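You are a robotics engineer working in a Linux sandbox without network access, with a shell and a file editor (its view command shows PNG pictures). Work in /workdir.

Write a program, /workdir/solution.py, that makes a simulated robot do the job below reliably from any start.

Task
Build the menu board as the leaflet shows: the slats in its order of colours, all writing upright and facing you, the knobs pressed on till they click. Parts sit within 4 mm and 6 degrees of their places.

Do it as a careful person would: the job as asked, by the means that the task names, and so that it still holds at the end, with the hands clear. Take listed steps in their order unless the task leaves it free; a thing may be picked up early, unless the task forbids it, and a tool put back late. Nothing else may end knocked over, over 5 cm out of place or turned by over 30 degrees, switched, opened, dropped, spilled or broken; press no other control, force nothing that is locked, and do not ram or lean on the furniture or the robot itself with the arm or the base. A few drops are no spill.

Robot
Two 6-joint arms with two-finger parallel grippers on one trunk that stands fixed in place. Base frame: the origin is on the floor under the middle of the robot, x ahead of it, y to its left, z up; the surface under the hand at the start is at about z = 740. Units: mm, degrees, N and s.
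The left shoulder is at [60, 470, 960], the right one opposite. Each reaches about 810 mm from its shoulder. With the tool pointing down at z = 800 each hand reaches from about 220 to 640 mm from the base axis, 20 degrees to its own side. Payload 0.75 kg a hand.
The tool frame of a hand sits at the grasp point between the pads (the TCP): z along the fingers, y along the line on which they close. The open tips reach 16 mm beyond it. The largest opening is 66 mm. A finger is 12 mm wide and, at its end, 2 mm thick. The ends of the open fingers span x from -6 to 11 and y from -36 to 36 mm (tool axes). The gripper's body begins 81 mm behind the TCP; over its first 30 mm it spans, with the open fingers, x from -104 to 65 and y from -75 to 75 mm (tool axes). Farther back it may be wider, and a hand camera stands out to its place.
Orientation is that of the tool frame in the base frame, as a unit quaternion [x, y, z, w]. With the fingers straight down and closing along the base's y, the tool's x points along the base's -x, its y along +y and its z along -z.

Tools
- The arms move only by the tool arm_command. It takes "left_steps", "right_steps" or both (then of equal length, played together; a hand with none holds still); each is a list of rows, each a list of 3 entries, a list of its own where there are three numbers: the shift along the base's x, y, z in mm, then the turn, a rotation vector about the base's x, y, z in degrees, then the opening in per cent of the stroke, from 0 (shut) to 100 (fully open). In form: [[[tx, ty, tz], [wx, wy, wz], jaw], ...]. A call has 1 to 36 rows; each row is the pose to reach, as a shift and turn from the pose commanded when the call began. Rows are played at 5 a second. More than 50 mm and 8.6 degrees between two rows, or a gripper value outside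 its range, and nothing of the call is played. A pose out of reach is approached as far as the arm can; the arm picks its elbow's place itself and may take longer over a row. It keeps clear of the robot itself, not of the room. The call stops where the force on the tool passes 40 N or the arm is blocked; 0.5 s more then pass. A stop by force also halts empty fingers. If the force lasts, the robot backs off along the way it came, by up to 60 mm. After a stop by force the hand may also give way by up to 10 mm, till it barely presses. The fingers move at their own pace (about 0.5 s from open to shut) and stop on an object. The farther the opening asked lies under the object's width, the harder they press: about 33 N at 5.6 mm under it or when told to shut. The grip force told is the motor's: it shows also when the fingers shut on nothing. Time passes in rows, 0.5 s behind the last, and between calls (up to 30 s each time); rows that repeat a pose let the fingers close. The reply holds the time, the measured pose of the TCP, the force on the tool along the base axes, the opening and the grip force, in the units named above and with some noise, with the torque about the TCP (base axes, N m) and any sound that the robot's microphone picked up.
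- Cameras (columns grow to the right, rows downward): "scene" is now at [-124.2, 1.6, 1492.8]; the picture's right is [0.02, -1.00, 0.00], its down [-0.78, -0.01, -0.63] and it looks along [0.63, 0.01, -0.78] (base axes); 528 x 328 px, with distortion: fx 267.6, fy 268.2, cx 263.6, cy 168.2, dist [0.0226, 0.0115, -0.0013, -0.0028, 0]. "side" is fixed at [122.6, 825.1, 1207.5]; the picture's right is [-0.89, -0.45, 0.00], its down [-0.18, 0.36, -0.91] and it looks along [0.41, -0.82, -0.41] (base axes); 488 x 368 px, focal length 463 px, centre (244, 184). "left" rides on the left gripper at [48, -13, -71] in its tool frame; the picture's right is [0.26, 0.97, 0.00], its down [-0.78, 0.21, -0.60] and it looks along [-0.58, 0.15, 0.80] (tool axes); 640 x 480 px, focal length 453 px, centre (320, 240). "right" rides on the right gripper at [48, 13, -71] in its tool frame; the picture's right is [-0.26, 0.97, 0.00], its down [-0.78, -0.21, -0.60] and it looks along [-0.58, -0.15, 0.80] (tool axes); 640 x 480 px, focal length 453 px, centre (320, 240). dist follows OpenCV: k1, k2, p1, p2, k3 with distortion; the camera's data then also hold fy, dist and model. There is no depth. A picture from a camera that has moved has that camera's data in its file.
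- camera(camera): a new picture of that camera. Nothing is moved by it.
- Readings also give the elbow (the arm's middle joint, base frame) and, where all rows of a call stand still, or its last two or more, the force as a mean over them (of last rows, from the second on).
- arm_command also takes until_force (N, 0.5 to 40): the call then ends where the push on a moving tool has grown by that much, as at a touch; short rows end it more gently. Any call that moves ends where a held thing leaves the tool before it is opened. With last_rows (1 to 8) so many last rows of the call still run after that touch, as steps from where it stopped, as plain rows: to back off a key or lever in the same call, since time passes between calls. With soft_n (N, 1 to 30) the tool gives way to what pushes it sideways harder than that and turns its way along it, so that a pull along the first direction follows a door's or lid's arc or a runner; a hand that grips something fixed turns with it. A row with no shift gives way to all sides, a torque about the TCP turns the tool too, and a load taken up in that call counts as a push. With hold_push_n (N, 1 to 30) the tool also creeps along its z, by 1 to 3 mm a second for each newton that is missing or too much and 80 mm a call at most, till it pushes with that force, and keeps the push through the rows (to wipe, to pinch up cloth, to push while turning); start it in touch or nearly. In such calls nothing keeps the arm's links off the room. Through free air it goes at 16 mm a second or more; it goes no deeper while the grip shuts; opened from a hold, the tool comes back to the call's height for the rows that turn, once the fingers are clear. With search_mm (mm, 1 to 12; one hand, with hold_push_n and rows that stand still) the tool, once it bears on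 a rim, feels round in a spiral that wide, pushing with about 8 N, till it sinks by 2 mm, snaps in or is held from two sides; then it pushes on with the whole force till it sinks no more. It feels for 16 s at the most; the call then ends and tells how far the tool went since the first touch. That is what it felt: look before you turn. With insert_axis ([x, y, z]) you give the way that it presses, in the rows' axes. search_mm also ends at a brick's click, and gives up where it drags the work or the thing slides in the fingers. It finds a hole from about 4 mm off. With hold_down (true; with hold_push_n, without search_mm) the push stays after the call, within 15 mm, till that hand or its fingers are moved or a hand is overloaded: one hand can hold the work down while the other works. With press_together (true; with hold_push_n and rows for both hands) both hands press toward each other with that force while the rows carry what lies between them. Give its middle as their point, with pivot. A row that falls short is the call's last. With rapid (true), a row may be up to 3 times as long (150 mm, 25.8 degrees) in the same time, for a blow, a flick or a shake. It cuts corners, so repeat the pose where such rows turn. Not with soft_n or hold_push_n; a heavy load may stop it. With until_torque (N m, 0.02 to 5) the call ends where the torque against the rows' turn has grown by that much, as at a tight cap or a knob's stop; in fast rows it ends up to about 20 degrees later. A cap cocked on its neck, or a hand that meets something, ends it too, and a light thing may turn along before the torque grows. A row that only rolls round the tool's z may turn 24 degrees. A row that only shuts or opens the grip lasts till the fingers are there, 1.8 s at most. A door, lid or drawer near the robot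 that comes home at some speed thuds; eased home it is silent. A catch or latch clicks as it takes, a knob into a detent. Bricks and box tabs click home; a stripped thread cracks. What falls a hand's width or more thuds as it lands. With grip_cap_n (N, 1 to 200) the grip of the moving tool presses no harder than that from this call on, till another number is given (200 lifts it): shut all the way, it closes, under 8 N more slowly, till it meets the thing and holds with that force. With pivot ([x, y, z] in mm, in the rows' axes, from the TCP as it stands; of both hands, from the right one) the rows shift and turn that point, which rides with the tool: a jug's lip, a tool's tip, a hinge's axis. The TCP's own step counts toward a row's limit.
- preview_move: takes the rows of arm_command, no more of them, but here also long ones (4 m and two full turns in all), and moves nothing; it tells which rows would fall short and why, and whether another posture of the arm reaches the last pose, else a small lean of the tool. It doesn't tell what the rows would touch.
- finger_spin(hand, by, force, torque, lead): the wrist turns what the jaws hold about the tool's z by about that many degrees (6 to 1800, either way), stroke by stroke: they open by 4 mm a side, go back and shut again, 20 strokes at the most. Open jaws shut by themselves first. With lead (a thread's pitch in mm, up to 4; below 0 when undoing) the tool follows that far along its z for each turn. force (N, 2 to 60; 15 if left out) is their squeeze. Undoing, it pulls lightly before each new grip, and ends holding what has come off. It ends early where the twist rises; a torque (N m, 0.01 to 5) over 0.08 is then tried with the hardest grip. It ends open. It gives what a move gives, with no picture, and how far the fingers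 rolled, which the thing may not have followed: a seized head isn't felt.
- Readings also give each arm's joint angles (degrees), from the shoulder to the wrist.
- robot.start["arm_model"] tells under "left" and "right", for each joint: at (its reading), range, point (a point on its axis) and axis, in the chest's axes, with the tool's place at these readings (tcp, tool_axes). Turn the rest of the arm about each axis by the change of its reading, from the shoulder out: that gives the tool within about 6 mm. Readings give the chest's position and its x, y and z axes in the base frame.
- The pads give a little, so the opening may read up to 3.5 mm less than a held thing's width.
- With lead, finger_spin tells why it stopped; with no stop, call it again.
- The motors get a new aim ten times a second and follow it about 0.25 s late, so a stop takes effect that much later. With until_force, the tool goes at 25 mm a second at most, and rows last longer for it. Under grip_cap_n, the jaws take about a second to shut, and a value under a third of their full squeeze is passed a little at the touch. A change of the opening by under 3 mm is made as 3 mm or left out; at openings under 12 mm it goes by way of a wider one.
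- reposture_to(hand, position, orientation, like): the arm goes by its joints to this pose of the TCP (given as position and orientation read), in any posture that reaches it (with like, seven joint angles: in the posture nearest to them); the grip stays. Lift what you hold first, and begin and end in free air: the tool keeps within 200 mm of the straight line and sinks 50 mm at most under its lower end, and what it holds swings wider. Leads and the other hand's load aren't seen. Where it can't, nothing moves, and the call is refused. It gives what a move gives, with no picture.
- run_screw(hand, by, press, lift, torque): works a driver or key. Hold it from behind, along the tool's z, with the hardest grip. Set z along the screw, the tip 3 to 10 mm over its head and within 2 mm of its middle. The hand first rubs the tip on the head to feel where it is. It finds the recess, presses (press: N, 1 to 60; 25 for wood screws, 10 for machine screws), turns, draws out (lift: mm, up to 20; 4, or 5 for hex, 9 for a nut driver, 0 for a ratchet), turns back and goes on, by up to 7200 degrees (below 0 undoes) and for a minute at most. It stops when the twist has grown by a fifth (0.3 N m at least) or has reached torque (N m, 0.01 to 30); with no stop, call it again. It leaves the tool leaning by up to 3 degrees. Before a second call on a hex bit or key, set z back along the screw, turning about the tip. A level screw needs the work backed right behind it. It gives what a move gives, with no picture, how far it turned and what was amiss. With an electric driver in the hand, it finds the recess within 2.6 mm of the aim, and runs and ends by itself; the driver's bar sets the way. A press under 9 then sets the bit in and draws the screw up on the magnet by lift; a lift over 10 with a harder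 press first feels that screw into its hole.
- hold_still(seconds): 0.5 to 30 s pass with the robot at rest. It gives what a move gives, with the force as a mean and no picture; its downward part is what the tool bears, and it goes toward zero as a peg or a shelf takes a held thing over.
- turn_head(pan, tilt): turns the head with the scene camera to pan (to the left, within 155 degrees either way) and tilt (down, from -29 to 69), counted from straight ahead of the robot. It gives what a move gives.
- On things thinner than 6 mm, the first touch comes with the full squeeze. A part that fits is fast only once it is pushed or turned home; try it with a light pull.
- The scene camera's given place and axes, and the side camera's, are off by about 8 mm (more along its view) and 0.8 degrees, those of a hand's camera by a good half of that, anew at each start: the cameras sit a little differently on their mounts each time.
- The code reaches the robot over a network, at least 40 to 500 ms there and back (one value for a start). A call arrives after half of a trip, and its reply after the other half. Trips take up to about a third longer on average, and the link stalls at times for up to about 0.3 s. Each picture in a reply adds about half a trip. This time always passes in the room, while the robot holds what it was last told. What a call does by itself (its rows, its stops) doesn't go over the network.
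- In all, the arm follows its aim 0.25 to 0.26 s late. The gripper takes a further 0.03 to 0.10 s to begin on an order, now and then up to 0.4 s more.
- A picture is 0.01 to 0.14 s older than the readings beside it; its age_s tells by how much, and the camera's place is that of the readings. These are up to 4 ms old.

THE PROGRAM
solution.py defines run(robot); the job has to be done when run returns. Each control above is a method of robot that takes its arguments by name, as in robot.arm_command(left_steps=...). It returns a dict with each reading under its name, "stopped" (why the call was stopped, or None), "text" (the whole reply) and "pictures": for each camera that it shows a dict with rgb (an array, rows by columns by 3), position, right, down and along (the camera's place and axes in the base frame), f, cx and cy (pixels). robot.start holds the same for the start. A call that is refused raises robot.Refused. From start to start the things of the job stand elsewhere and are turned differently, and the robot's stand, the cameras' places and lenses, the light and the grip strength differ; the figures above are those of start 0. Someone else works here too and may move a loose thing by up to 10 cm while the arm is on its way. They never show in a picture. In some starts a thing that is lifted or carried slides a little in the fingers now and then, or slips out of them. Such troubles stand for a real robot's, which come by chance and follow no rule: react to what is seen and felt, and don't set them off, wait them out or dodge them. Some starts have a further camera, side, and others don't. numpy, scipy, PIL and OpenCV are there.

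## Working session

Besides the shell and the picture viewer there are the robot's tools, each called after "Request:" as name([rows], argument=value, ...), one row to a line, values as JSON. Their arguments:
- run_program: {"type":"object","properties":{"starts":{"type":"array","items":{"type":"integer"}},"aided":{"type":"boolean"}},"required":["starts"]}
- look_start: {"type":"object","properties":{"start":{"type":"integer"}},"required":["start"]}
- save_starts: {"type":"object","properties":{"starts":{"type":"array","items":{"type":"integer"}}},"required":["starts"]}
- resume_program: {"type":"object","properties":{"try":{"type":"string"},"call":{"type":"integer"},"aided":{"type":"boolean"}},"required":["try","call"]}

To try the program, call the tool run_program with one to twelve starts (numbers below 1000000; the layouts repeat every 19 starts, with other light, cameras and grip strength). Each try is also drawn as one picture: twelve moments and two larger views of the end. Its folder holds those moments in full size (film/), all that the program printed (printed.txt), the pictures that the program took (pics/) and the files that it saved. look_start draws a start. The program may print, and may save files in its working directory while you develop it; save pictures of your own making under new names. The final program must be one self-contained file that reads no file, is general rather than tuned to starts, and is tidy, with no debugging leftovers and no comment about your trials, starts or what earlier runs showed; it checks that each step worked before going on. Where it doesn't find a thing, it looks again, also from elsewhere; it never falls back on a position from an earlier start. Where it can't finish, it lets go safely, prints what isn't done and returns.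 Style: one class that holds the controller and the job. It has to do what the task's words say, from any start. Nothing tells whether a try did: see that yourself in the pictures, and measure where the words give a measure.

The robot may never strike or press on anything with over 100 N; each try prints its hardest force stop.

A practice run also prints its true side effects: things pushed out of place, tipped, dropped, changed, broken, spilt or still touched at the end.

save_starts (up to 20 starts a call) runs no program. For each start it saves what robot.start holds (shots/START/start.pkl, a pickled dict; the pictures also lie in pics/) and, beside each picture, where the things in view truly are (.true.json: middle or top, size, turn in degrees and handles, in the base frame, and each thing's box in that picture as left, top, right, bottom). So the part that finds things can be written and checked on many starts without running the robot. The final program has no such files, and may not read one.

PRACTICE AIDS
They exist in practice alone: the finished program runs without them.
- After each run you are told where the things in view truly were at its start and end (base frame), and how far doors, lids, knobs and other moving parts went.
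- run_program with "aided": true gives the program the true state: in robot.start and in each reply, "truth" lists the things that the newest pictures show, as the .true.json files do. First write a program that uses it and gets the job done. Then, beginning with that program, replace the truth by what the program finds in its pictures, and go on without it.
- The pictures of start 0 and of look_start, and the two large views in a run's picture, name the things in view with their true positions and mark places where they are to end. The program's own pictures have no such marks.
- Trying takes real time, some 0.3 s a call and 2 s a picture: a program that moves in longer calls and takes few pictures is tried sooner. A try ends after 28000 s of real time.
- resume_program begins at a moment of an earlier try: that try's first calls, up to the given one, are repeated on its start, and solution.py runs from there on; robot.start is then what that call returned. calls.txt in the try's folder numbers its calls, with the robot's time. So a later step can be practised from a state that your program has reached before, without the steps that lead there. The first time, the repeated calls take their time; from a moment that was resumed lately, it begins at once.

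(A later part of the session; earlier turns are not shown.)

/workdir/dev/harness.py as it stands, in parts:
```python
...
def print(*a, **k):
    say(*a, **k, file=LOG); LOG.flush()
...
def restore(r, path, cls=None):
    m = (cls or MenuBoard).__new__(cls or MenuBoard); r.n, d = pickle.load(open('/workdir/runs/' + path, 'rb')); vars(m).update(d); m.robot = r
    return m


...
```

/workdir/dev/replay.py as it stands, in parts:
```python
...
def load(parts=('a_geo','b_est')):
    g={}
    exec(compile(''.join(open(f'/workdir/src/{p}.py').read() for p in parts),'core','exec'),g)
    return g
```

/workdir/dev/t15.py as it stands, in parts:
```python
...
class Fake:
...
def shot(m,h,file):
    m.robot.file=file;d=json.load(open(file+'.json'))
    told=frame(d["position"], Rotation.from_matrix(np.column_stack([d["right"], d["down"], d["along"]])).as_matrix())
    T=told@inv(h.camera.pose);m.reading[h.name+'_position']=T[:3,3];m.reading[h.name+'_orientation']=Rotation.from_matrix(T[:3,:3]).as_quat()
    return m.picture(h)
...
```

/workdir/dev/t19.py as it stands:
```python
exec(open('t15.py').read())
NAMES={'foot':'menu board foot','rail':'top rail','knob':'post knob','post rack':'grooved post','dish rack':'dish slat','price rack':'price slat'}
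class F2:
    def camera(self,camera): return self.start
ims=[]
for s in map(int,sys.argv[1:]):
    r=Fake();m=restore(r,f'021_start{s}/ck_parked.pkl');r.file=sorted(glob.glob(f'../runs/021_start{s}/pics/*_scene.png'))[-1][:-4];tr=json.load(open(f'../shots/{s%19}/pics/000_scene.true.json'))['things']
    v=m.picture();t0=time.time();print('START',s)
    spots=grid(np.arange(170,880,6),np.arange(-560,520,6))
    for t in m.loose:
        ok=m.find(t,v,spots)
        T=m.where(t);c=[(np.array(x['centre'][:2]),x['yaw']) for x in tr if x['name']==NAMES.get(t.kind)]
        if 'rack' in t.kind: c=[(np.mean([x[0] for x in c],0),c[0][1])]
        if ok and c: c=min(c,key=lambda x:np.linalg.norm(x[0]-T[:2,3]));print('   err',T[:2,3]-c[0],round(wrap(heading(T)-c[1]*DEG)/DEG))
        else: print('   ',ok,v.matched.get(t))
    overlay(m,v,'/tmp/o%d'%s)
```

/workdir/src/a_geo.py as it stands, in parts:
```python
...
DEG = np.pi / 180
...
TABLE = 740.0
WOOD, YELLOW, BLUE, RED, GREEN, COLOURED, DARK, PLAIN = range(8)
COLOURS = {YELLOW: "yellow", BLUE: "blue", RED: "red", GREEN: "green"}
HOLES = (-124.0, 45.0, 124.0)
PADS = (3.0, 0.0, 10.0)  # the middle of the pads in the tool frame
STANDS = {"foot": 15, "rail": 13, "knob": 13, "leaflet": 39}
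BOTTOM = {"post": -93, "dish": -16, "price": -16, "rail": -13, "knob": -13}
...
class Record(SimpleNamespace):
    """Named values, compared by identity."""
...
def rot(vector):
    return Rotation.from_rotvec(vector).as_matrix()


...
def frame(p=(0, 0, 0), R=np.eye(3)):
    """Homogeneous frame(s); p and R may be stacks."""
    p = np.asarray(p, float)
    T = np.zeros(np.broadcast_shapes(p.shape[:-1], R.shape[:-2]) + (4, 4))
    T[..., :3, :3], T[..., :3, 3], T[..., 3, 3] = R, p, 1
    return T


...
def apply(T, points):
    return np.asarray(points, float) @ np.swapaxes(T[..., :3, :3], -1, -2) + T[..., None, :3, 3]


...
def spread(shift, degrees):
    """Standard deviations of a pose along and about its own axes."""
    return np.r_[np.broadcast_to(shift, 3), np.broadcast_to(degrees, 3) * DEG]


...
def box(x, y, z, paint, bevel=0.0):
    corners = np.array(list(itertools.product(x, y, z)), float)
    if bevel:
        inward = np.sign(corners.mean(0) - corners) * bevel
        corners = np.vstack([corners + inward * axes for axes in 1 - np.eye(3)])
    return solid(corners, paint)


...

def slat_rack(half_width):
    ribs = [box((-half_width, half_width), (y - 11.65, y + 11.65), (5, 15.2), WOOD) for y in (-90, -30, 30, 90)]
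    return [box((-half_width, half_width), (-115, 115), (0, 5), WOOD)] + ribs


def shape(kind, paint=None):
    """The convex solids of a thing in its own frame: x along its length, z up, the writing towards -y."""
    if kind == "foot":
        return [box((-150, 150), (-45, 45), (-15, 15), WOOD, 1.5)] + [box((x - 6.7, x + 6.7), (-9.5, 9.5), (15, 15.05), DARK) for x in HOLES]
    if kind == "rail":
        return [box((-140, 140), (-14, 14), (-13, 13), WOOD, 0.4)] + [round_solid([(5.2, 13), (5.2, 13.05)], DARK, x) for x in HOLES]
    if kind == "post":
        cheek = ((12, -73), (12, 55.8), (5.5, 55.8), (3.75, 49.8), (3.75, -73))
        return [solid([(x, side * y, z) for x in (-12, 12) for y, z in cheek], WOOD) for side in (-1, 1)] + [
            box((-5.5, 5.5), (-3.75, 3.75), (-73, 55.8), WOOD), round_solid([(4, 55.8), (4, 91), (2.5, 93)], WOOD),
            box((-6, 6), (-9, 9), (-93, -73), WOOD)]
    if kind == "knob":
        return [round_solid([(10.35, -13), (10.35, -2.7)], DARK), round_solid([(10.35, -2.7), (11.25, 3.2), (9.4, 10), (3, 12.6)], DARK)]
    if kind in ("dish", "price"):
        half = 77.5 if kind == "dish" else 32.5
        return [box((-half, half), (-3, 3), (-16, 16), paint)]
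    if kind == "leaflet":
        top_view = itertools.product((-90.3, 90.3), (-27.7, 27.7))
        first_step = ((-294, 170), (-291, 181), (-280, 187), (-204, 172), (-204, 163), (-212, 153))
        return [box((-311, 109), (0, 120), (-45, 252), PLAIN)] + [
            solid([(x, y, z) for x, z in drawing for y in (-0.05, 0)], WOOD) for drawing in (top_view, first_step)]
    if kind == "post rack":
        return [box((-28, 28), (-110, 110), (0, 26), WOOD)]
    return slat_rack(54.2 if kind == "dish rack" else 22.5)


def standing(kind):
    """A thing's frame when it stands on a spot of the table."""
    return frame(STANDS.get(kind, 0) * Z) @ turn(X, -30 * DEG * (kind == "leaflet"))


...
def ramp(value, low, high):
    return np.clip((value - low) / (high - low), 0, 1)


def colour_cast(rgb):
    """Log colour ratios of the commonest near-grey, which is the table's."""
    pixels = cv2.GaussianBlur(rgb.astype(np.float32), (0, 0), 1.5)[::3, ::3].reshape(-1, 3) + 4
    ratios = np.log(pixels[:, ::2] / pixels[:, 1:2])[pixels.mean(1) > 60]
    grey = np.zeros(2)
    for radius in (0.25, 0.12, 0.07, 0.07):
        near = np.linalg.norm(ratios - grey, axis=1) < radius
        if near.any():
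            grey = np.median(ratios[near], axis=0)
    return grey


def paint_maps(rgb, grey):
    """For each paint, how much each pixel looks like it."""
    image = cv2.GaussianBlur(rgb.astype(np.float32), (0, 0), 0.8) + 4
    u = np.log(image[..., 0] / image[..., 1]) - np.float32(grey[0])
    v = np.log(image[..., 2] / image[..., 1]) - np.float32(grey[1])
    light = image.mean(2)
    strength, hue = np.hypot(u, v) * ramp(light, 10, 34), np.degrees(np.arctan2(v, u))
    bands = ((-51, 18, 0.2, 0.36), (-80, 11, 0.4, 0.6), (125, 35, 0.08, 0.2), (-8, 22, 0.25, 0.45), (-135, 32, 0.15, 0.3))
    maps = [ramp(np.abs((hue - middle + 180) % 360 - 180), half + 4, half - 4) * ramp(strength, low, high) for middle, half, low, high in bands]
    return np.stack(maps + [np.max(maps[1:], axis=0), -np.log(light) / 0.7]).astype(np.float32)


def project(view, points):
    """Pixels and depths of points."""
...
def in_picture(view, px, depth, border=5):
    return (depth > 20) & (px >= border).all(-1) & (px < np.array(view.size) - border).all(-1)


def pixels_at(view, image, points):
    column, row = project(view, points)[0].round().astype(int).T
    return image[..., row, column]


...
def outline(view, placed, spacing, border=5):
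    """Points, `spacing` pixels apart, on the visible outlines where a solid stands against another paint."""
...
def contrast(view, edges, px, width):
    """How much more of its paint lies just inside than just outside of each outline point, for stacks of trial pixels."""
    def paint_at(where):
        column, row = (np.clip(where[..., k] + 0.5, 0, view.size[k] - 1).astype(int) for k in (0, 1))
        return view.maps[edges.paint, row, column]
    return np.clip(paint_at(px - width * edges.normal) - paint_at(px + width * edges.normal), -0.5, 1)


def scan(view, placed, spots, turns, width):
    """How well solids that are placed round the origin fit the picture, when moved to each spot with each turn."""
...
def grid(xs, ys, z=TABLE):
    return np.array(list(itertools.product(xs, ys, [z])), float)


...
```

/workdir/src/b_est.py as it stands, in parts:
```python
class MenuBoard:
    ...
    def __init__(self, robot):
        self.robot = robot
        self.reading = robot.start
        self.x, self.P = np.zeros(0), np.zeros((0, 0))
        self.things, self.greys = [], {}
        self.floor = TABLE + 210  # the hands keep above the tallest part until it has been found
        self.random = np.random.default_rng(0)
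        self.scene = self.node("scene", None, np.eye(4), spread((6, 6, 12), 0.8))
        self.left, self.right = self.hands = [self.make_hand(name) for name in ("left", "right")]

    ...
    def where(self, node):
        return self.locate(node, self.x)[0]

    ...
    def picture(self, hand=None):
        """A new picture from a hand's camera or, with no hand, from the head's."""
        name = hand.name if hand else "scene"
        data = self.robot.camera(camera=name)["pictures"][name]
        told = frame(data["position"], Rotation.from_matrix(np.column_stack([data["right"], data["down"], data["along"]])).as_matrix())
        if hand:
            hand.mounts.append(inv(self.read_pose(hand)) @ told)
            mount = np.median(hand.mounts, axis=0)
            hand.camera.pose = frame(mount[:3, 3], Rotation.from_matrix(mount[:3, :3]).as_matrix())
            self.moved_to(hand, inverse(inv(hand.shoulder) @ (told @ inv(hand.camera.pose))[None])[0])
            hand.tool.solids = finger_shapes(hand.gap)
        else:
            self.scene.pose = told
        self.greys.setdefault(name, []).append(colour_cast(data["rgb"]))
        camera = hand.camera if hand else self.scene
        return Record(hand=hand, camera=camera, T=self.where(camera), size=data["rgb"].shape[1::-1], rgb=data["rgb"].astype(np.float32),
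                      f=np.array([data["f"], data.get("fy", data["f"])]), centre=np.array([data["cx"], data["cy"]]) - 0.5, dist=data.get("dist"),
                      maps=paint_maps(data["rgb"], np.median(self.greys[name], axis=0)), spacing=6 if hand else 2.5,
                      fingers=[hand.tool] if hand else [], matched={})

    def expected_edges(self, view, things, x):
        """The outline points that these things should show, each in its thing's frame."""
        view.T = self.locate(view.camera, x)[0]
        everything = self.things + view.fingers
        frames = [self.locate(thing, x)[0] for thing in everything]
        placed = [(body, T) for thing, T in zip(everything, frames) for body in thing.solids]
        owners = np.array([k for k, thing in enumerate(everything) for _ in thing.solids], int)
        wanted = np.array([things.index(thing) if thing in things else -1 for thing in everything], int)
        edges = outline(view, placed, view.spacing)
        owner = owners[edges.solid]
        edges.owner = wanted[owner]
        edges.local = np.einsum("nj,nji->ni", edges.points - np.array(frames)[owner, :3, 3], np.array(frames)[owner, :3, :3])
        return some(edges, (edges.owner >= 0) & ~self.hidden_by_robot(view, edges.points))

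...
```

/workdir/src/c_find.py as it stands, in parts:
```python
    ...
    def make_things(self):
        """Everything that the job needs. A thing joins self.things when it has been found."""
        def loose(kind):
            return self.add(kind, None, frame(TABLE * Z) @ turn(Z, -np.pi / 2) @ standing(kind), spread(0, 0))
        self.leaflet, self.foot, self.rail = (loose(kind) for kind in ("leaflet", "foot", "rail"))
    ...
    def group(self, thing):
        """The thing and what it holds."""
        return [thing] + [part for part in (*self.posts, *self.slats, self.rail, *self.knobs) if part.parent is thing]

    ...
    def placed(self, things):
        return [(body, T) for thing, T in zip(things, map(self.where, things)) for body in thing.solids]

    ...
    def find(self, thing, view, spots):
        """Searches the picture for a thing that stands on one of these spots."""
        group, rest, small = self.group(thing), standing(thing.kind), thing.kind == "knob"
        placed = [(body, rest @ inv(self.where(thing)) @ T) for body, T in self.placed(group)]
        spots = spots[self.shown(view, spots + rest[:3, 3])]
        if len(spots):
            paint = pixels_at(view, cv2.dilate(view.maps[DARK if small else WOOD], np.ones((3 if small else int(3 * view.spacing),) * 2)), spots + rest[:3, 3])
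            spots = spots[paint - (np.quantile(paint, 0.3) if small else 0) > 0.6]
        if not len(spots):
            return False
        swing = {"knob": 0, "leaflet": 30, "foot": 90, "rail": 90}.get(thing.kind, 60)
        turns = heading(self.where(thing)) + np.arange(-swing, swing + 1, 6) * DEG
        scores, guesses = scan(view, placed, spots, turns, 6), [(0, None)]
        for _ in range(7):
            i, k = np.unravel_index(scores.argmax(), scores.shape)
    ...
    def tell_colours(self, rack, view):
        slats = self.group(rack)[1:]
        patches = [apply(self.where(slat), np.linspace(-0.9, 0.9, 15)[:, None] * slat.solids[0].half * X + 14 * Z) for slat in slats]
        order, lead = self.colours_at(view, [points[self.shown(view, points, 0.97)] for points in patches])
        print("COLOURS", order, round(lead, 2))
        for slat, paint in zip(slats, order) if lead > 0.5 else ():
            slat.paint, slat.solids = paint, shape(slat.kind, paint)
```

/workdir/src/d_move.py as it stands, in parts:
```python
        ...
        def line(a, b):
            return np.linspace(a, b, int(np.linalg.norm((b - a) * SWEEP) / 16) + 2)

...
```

```bash
cd /workdir && python3 - <<'EOF'
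p='src/a_geo.py';s=open(p).read()
a=s.index("def colour_cast");b=s.index("def paint_maps")
s=s[:a]+'''def colour_cast(view):
    """Log colour ratios of the table's grey; nan where little of it shows."""
    spots = grid(range(280, 700, 5), range(-520, 460, 5))
    pixels = pixels_at(view, np.moveaxis(cv2.blur(view.rgb, (3, 3)), 2, 0), spots[in_picture(view, *project(view, spots))]).T + 4
    ratios = np.log(pixels[:, ::2] / pixels[:, 1:2])[pixels.mean(1) > 60]
    grey = np.zeros(2)
    for radius in (0.25, 0.12, 0.07, 0.07):
        near = np.linalg.norm(ratios - grey, axis=1) < radius
        grey = np.median(ratios[near], axis=0) if near.sum() > 100 else np.full(2, np.nan)
    return grey


'''+s[b:]
s=s.replace("image = cv2.GaussianBlur(rgb.astype(np.float32), (0, 0), 0.8) + 4","image = cv2.GaussianBlur(rgb, (0, 0), 0.8) + 4")
open(p,'w').write(s)
p='src/b_est.py';s=open(p).read()
a=s.index("        self.greys.setdefault(name");b=s.index("    def expected_edges")
s=s[:a]+'''        camera = hand.camera if hand else self.scene
        view = Record(hand=hand, camera=camera, T=self.where(camera), size=data["rgb"].shape[1::-1], rgb=data["rgb"].astype(np.float32),
                      f=np.array([data["f"], data.get("fy", data["f"])]), centre=np.array([data["cx"], data["cy"]]) - 0.5, dist=data.get("dist"),
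                      spacing=6 if hand else 2.5, fingers=[hand.tool] if hand else [], matched={})
        self.greys[name].append(colour_cast(view))
        view.maps = paint_maps(view.rgb, np.median([grey for grey in self.greys[name] if np.isfinite(grey).all()] or [(0, 0)], axis=0))
        return view

'''+s[b:]
s=s.replace("self.things, self.greys = [], {}","self.things, self.greys = [], {\"scene\": [], \"left\": [], \"right\": []}")
open(p,'w').write(s)
p='dev/t19.py';s=open(p).read()
s=s.replace("    v=m.picture();","    m.greys['scene']=[];v=m.picture();")
open(p,'w').write(s)
EOF
cd dev; cat > f.sh <<'EOF'
awk '/GUESS/{printf "%s", $0; next} /COLOURS/{printf " %s", $0; next}{print}' | sed 's/GUESS //g; s/np.float64//g; s/np.int64//g; s/np\.//g; s/  */ /g' | cut -c1-170
EOF
(python3 t19.py 19 21 22 24 26 | sh f.sh > /tmp/l1 &  python3 t19.py 20 23 25 27 28 | sh f.sh > /tmp/l2; wait); cat /tmp/l1 /tmp/l2 | sed -E 's/\[([0-9.]+) ([0-9.]+)[^]]*\] \[[^]]*\] -?[0-9]+/\1 \2/' | awk '/START/{printf "\n%s:", $2; next}{printf " |%s", $0}' | sed 's/True None//g; s/ rack//g'
```

```text
19: |leaflet 0.91 0.63  |dish 0.68 0.55 err [-2.5 20.75] 1 |post 0.75 0.44 err [ 4.67 28. ] 1 |price 0.59 0.49 err [ 0.25 27.75] 2 |foot 0.92 0.55 err [ 0. 26.] 1 |rail 0.86 0.68 err [ 2. 22.] -179 |knob 1. 0.97 err [-4. 33.] 74 |knob 0.97 0.95 err [ 3. 24.] -69 |knob 0.95 0.88 err [ 2. 22.] 111
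21: |leaflet 0.88 0.69  |dish 0.55 0.48 err [-2.5 -3.25] -1 |post 0.65 0.45 err [-3.33 -4.67] 1 |price 0.47 0.35 err [-1.75 -2.5 ] 1 |foot 0.89 0.59 err [-1. -4.] 180 |rail 0.88 0.7 err [-1. -2.] 180 |knob 0.96 0.96 err [-10. -1.] -136 |knob 0.96 0.94 err [-5. -3.] -88 |knob 0.94 0.86 err [-7. -5.] 69
22: |leaflet 0.9 0.66  |dish 0.71 0.59 err [ 3.25 -7.75] -1 |post 0.8 0.5 err [-5. -8.] -1 |price 0.65 0.46 err [-3. -6.5] 0 |foot 0.96 0.58 err [ 1. -9.] 0 |rail 0.91 0.7 err [ 1. -7.] 179 |knob 1. 0.96 err [ -3. -13.] -82 |knob 0.96 0.93 err [ -8. -10.] 47 |knob 0.93 0. err [-7. -8.] 136
24: |leaflet 0.88 0.6  |dish 0.41 0.41 err [-7.5 -4.5] -2 |post 0.7 0.41 err [-9.67 -4. ] -1 |price 0.63 0.46 err [-9. -5.] -1 |foot 0.83 0.55 err [-10. -6.] 180 |rail 0.91 0.7 err [-8. -3.] 0 |knob 0.81 0.79 False None |knob 0.81 0.79 False None |knob 0.81 0.79 False None
26: |leaflet 0.78 0.57  |dish 0.54 0.46 err [-16.5 1.5] 2 |post 0.65 0.55 err [-18. 13.] -1 |price 0.51 0.44 err [-21.75 11. ] 0 |foot 0.69 0.49 err [-19. 8.] 180 |rail 0.87 0.67 err [-14. 7.] -1 |knob 0.97 0.96 err [-18. 15.] -117 |knob 0.96 0.96 err [-21. 17.] 88 |knob 0.96 0.83 err [-19. 18.] -30
20: |leaflet 0.86 0.67  |dish 0.67 0.56 err [ 7.25 16.75] 0 |post 0.81 0.49 err [11.33 4. ] 0 |price 0.73 0.5 err [4.5 8.5] 1 |foot 0.97 0.6 err [9. 8.] 0 |rail 0.93 0.7 err [ 7. 12.] 1 |knob 0.98 0.96 err [3. 6.] 35 |knob 0.96 0.95 err [5. 8.] 66 |knob 0.95 0. err [ 5. 11.] -147
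23: |leaflet 0.92 0.67  |dish 0.59 0.47 err [ 8. -14.] -1 |post 0.65 0.57 err [ 8. -9.] 1 |price 0.57 0.46 err [ 4.5 -8. ] -1 |foot 0.87 0.55 err [ 6. -12.] -179 |rail 0.91 0.7 err [ 8. -10.] 0 |knob 0.99 0.95 err [ 2. -5.] -48 |knob 0.95 0.89 err [ 4. -7.] 127 |knob 0.89 0.85 err [-73. 419.] 157
25: |leaflet 0.84 0.6  |dish 0.63 0.5 err [-5. -1.75] 0 |post 0.69 0.44 err [-9. 3.] 0 |price 0.58 0.48 err [-9.25 3.5 ] 0 |foot 0.89 0.54 err [-6. -1.] 0 |rail 0.91 0.67 err [-4. 2.] 0 |knob 0.99 0.96 err [-8. 4.] 78 |knob 0.96 0.94 err [-9. 4.] 7 |knob 0.94 0. err [-6. 2.] 158
27: |leaflet 0.95 0.64  |dish 0.44 0.4 err [6.5 7.75] 2 |post 0.75 0.5 err [18.33 6. ] 0 |price 0.47 0.35 err [17. 6.75] 2 |foot 0.98 0.6 err [12. 5.] 1 |rail 0.88 0.72 err [12. 4.] -179 |knob 1. 0.99 err [ 9. 10.] -2 |knob 0.99 0.99 err [ 3. 12.] 33 |knob 0.99 0.87 err [11. 10.] -93
28: |leaflet 0.79 0.57  |dish 0.48 0.44 err [-6.5 -7.75] -1 |post 0.66 0.45 err [5. 1.33] 1 |price 0.43 0.32 err [-0.5 1.5] 2 |foot 0.77 0.56 err [-3. 0.] -178 |rail 0.8 0.66 err [1. 0.] 0 |knob 1. 0.91 err [-7. 4.] 2 |knob 0.91 0.88 err [-2. 4.] -92 |knob 0.88 0.7 False None
```

```bash
cd /workdir/dev && cat > t21.py <<'EOF'
exec(open('t15.py').read())
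rows=[]
for s in (24,27,28):
    r=Fake();m=restore(r,f'021_start{s}/ck_parked.pkl');r.file=sorted(glob.glob(f'../runs/021_start{s}/pics/*_scene.png'))[-1][:-4];m.greys['scene']=[];v=m.picture()
    c=project(v,np.array([[450,0,750.]]))[0][0].astype(int);sl=np.s_[c[1]-40:c[1]+60,c[0]-125:c[0]+125]
    a=v.rgb[sl][:,:,::-1];b=np.stack([v.maps[BLUE]+v.maps[GREEN]*.3,v.maps[GREEN]+v.maps[YELLOW]+.4*v.maps[WOOD],v.maps[RED]+v.maps[YELLOW]+.4*v.maps[WOOD]],-1)[sl].clip(0,1)*255
    rows.append(cv2.resize(np.uint8(np.hstack([a,b])),None,fx=3.2,fy=3.2,interpolation=cv2.INTER_NEAREST))
cv2.imwrite('/tmp/a.png',np.vstack(rows))
EOF
python3 t21.py
```

```text
(no output)
```

View /tmp/a.png

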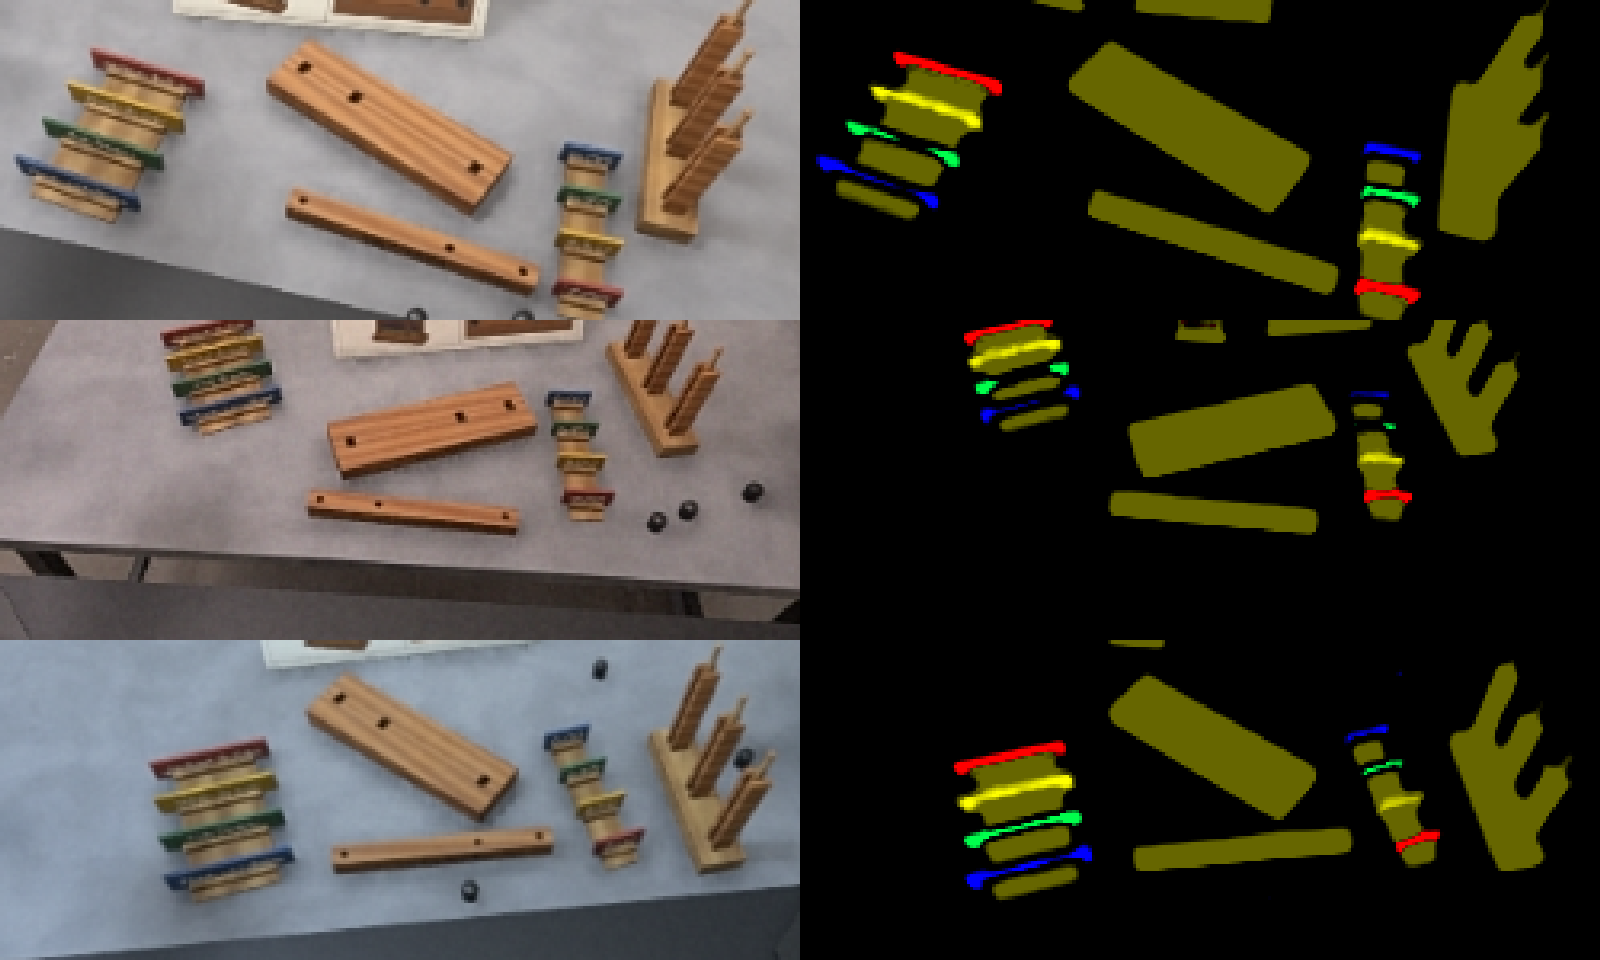

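```bash
cd /workdir && python3 - <<'EOF'
p='src/a_geo.py';s=open(p).read()
s=s.replace("COLOURED, DARK","TINTED, DARK")
s=s.replace('''def slat_rack(half_width):
    ribs = [box((-half_width, half_width), (y - 11.65, y + 11.65), (5, 15.2), WOOD) for y in (-90, -30, 30, 90)]
    return [box((-half_width, half_width), (-115, 115), (0, 5), WOOD)] + ribs


''','')
s=s.replace('''    return slat_rack(54.2 if kind == "dish rack" else 22.5)
''','''    width = (-54.2, 54.2) if kind == "dish rack" else (-22.5, 22.5)
    return [box(width, (-115, 115), (0, 5), paint)] + [box(width, (y - 11.65, y + 11.65), (5, 15.2), paint) for y in SLOTS]
''')
s=s.replace("HOLES = (-124.0, 45.0, 124.0)\n","HOLES = (-124.0, 45.0, 124.0)\nSLOTS = (-90.0, -30.0, 30.0, 90.0)\n")
s=s.replace("    return np.stack(maps + [np.max(maps[1:], axis=0), -np.log","    tinted = cv2.morphologyEx(np.max(maps, axis=0), cv2.MORPH_CLOSE, np.ones((3, 3)))\n    return np.stack(maps + [tinted, -np.log")
open(p,'w').write(s)
p='src/c_find.py';s=open(p).read()
s=s.replace("COLOURED","TINTED").replace("for y in (-90, -30, 30, 90)]","for y in SLOTS]")
s=s.replace("standing(kind), spread(0, 0))","standing(kind), spread(0, 0), TINTED)")
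s=s.replace("DARK if small else WOOD","DARK if small else TINTED")
s=s.replace('''        for slat, paint in zip(slats, order) if lead > 0.5 else ():
            slat.paint, slat.solids = paint, shape(slat.kind, paint)
''','''        for thing, paint in zip([rack] + slats, (WOOD, *order)) if lead > 0.8 else ():
            thing.paint, thing.solids = paint, shape(thing.kind, paint)
        return lead > 0.8
''')
open(p,'w').write(s)
EOF
cd dev; cat > g.sh <<'EOF'
cat /tmp/l1 /tmp/l2 | sed -E 's/\[([0-9.]+) ([0-9.]+)[^]]*\] \[[^]]*\] -?[0-9]+/\1 \2/' | awk '/START/{printf "\n%s:", $2; next}{printf " |%s", $0}' | sed 's/True None//g; s/ rack//g'
EOF
(python3 t19.py 19 21 22 24 26 | sh f.sh > /tmp/l1 &  python3 t19.py 20 23 25 27 28 | sh f.sh > /tmp/l2; wait); sh g.sh | cut -d'|' -f1,3,5
```

```text
19: |dish 0.55 0.46 err [-0.5 20.75] 1 |price 0.54 0.45 err [ 2.25 29.75] 1 
21: |dish 0.43 0.38 err [-2.5 -5.25] 0 |price 0.43 0.34 err [-3.75 -2.5 ] 2 
22: |dish 0.58 0.49 err [ 3.25 -7.75] -1 |price 0.57 0.43 err [-1. -8.5] 0 
24: |dish 0.36 0.34 err [ 46.5 -16.5] -2 |price 0.55 0.43 err [-9. -5.] -1 
26: |dish 0.41 0.38 err [-16.5 1.5] 2 |price 0.46 0.4 err [-21.75 11. ] 0 
20: |dish 0.58 0.48 err [ 7.25 12.75] 0 |price 0.66 0.47 err [6.5 6.5] 1 
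23: |dish 0.5 0.39 err [ 8. -14.] -1 |price 0.5 0.43 err [ 4.5 -8. ] -1 
25: |dish 0.49 0.4 err [-5. -1.75] 0 |price 0.51 0.46 err [-9.25 3.5 ] 0 
27: |dish 0.39 0.39 err [0.5 3.75] 2 |price 0.4 0.31 err [11. 6.75] -1 
28: |dish 0.36 0.34 err [-6.5 -7.75] -1 |price 0.4 0.31 err [1.5 1.5] 0 
```

```bash
cd /workdir/dev && cat > t21.py <<'EOF'
exec(open('t15.py').read())
rows=[]
for s,p,a in ((24,(368,340),-98),(27,(588,304),-65),(28,(396,234),-81)):
    r=Fake();m=restore(r,f'021_start{s}/ck_parked.pkl');r.file=sorted(glob.glob(f'../runs/021_start{s}/pics/*_scene.png'))[-1][:-4];m.greys['scene']=[];m.make_things();v=m.picture()
    t=m.racks['dish'];t.pose=frame((*p,740),rot(a*DEG*Z));e=outline(v,m.placed(m.group(t)),1.6);px=project(v,e.points)[0];c=contrast(v,e,px,1.3)
    o=px.mean(0).astype(int)-(38,34);sl=np.s_[o[1]:o[1]+68,o[0]:o[0]+76];out=[]
    for im in (v.rgb[sl][:,:,::-1],np.dstack([v.maps[TINTED][sl]*160]*3)):
        im=cv2.resize(np.uint8(im),None,fx=7,fy=7,interpolation=cv2.INTER_NEAREST)
        for q,k in zip(px,c): cv2.circle(im,tuple(((q-o+.5)*7).astype(int)),2,(0,int(255*max(k,0)),int(255*(1-max(k,0)))),-1)
        out.append(im)
    rows.append(np.vstack(out))
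cv2.imwrite('/tmp/a.png',np.hstack(rows))
EOF
python3 t21.py
```

```text
(no output)
```

View /tmp/a.png

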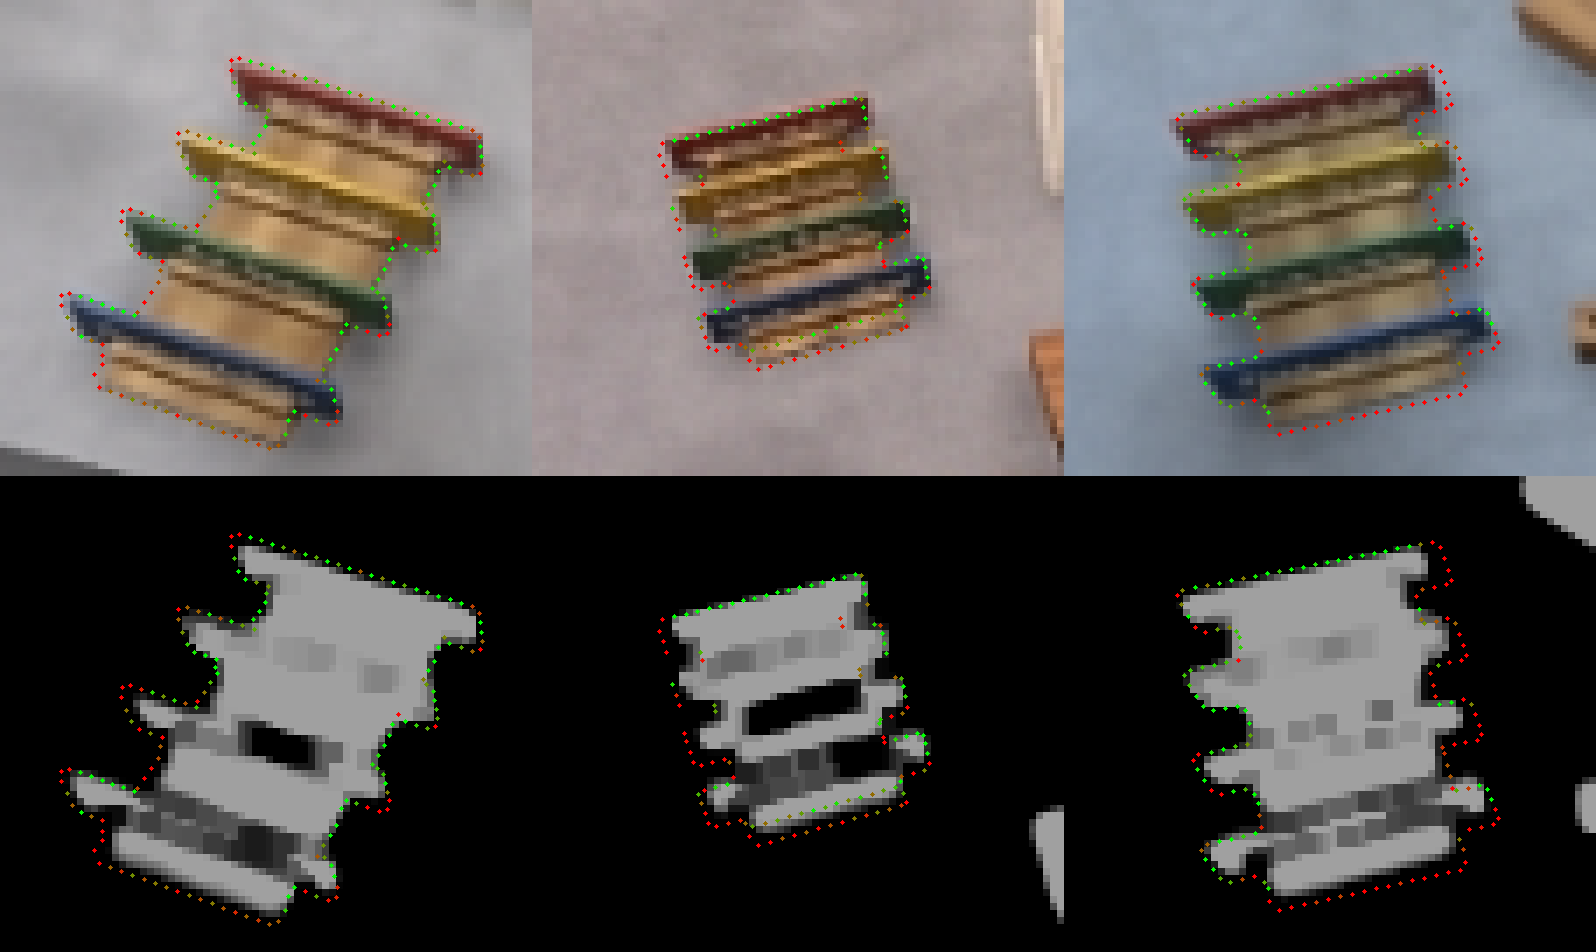

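```bash
cd /workdir && sed -i 's/tinted = cv2.morphologyEx(np.max(maps, axis=0), cv2.MORPH_CLOSE, np.ones((3, 3)))/tinted = cv2.dilate(np.max(maps, axis=0), np.ones((3, 3)))/' src/a_geo.py && cd dev && (python3 t19.py 19 21 22 24 26 | sh f.sh > /tmp/l1 &  python3 t19.py 20 23 25 27 28 | sh f.sh > /tmp/l2; wait); sh g.sh | cut -d'|' -f1,3,5
```

```text
19: |dish 0.58 0.47 err [ 1.5 22.75] 1 |price 0.61 0.5 err [ 4.25 27.75] 1 
21: |dish 0.54 0.49 err [ 1.5 -3.25] -1 |price 0.53 0.38 err [ 0.25 -6.5 ] 0 
22: |dish 0.59 0.52 err [ 3.25 -5.75] 1 |price 0.62 0.45 err [ 1. -8.5] -2 
24: |dish 0.4 0.4 err [ 50.5 -12.5] 0 |price 0.6 0.45 err [-7. -5.] -1 
26: |dish 0.56 0.5 err [-16.5 3.5] -1 |price 0.58 0.48 err [-17.75 11. ] 0 
20: |dish 0.61 0.48 err [ 7.25 12.75] 0 |price 0.64 0.46 err [8.5 6.5] 1 
23: |dish 0.58 0.47 err [ 10. -14.] -1 |price 0.58 0.45 err [ 6.5 -10. ] -1 
25: |dish 0.57 0.49 err [-3. 0.25] 0 |price 0.6 0.45 err [-7.25 1.5 ] 2 
27: |dish 0.38 0.35 err [122.5 61.75] 5 |price 0.43 0.37 err [13. 6.75] -1 
28: |dish 0.5 0.46 err [-2.5 -3.75] 1 |price 0.5 0.37 err [3.5 1.5] 0 
```

```bash
cd /workdir/dev && cat > t21.py <<'EOF'
exec(open('t15.py').read())
for s,p,a in ((24,(368,340),-98),(27,(588,304),-65),(28,(396,234),-81),(21,(458,300),-75),(26,(448,316),-84)):
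    r=Fake();m=restore(r,f'021_start{s}/ck_parked.pkl');r.file=sorted(glob.glob(f'../runs/021_start{s}/pics/*_scene.png'))[-1][:-4];m.greys['scene']=[];m.make_things();v=m.picture()
    t=m.racks['dish'];t.pose=np.eye(4);pl=m.placed(m.group(t));g=m.greys['scene'][0]
    im=cv2.GaussianBlur(v.rgb,(0,0),.6)+4;st=np.hypot(np.log(im[...,0]/im[...,1])-g[0],np.log(im[...,2]/im[...,1])-g[1]);li=np.log(im.mean(2));dk=cv2.medianBlur(np.uint8(im.mean(2)),31);dk=np.log(dk+1.)-li
    out=[]
    for mp,w in ((v.maps[TINTED].copy(),2.5),(v.maps[TINTED].copy(),7),(ramp(st,.08,.25),2.5),(ramp(st,.08,.25),7),(np.maximum(ramp(st,.08,.25),ramp(dk,.3,.6)),2.5)):
        v.maps[TINTED]=mp;sc=[]
        for k in(0,1,-1):
            c=np.r_[p,740]+k*60*rot(a*DEG*Z)@Y
            sc.append(scan(v,pl,c+grid(range(-8,9,2),range(-8,9,2),0),(a+np.arange(-3,4,1.5))*DEG,w).max())
        out.append('%.2f/%.2f'%(sc[0],max(sc[1:])))
    print(s,out)
EOF
python3 t21.py
```

```text
24 ['0.81/0.51', '0.88/0.53', '0.81/0.51', '0.88/0.58', '0.85/0.54']
27 ['0.73/0.40', '0.73/0.40', '0.68/0.42', '0.68/0.42', '0.76/0.40']
28 ['0.83/0.50', '0.87/0.54', '0.83/0.59', '0.88/0.64', '0.84/0.60']
21 ['0.79/0.49', '0.85/0.48', '0.81/0.60', '0.85/0.62', '0.84/0.63']
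26 ['0.80/0.53', '0.91/0.59', '0.81/0.60', '0.91/0.67', '0.87/0.61']
```

```bash
cd /workdir/dev && sed -i "s/m.greys\['scene'\]=\[\];/m.greys['scene']=[];m.make_things();/" t19.py && (python3 t19.py 19 21 22 24 26 | sh f.sh > /tmp/l1 &  python3 t19.py 20 23 25 27 28 | sh f.sh > /tmp/l2; wait); sh g.sh | cut -d'|' -f1,3,5
```

```text
19: |dish 0.79 0.51 err [-0.5 20.75] 1 |price 0.74 0.45 err [ 2.25 27.75] 1 
21: |dish 0.79 0.47 err [-0.5 -3.25] 0 |price 0.67 0.42 err [-3.75 -4.5 ] 1 
22: |dish 0.75 0.44 err [ 3.25 -7.75] -1 |price 0.73 0.46 err [-3. -8.5] 0 
24: |dish 0.81 0.48 err [-5.5 -6.5] 1 |price 0.7 0.47 err [-9. -3.] 0 
26: |dish 0.8 0.52 err [-16.5 3.5] 0 |price 0.71 0.46 err [-17.75 11. ] 0 
20: |dish 0.79 0.51 err [ 7.25 12.75] 0 |price 0.66 0.48 err [6.5 6.5] 1 
23: |dish 0.84 0.46 err [ 10. -14.] -1 |price 0.69 0.41 err [ 6.5 -10. ] -1 
25: |dish 0.77 0.45 err [-5. 0.25] -2 |price 0.71 0.42 err [-9.25 1.5 ] 0 
27: |dish 0.73 0.4 err [10.5 5.75] 0 |price 0.64 0.43 err [11. 6.75] -1 
28: |dish 0.81 0.52 err [-4.5 -3.75] 1 |price 0.7 0.45 err [1.5 1.5] 0 
```

```bash
cd /workdir/dev && cat > t22.py <<'EOF'
exec(open('t15.py').read())
from scipy.optimize import least_squares
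f='../runs/002_start0/pics/010_left';d=json.load(open(f+'.json'));im=cv2.imread(f+'.png')
v=Record(T=frame(d['position'],np.column_stack([d['right'],d['down'],d['along']])),f=np.array([d['f']]*2),centre=np.array([d['cx'],d['cy']])-.5,dist=d.get('dist'))
L0=frame((729.6,46.5,740),rot(-87.4*DEG*Z)@rot(-30*DEG*X));L=lambda p:L0@frame(p[:3],rot(p[3:]))
pts=np.array([(210,0,0),(-210,0,0),(-210,0,297.)]);px=(np.array([(20.5,691.5),(563.5,747),(543,1143)])-(0,576)+.5)/1.2-.5
r=least_squares(lambda p:np.r_[(project(v,apply(L(p),pts))[0]-px).ravel(),p[:3]/300,p[3:]],np.zeros(6));print(r.x,r.fun)
u,w=np.meshgrid(np.arange(-220,220,1/3),np.arange(305,-10,-1/3));q=project(v,apply(L(r.x),np.stack([u,0*u,w],-1).reshape(-1,3)))[0].reshape(*u.shape,2).astype(np.float32)
o=cv2.remap(im,q[...,0],q[...,1],cv2.INTER_CUBIC)
for x in range(-200,201,20): cv2.putText(o,str(x),(int((x+220)*3)-10,12),0,.4,(0,0,255));cv2.line(o,(int((x+220)*3),14),(int((x+220)*3),24),(0,0,255))
cv2.imwrite('/tmp/a.png',o)
EOF
python3 t22.py
```

```text
[18.4   7.22 10.48  0.03  0.   -0.07] [ 0.    0.    0.   -0.   -0.    0.    0.06  0.02  0.03  0.03  0.   -0.07]
```

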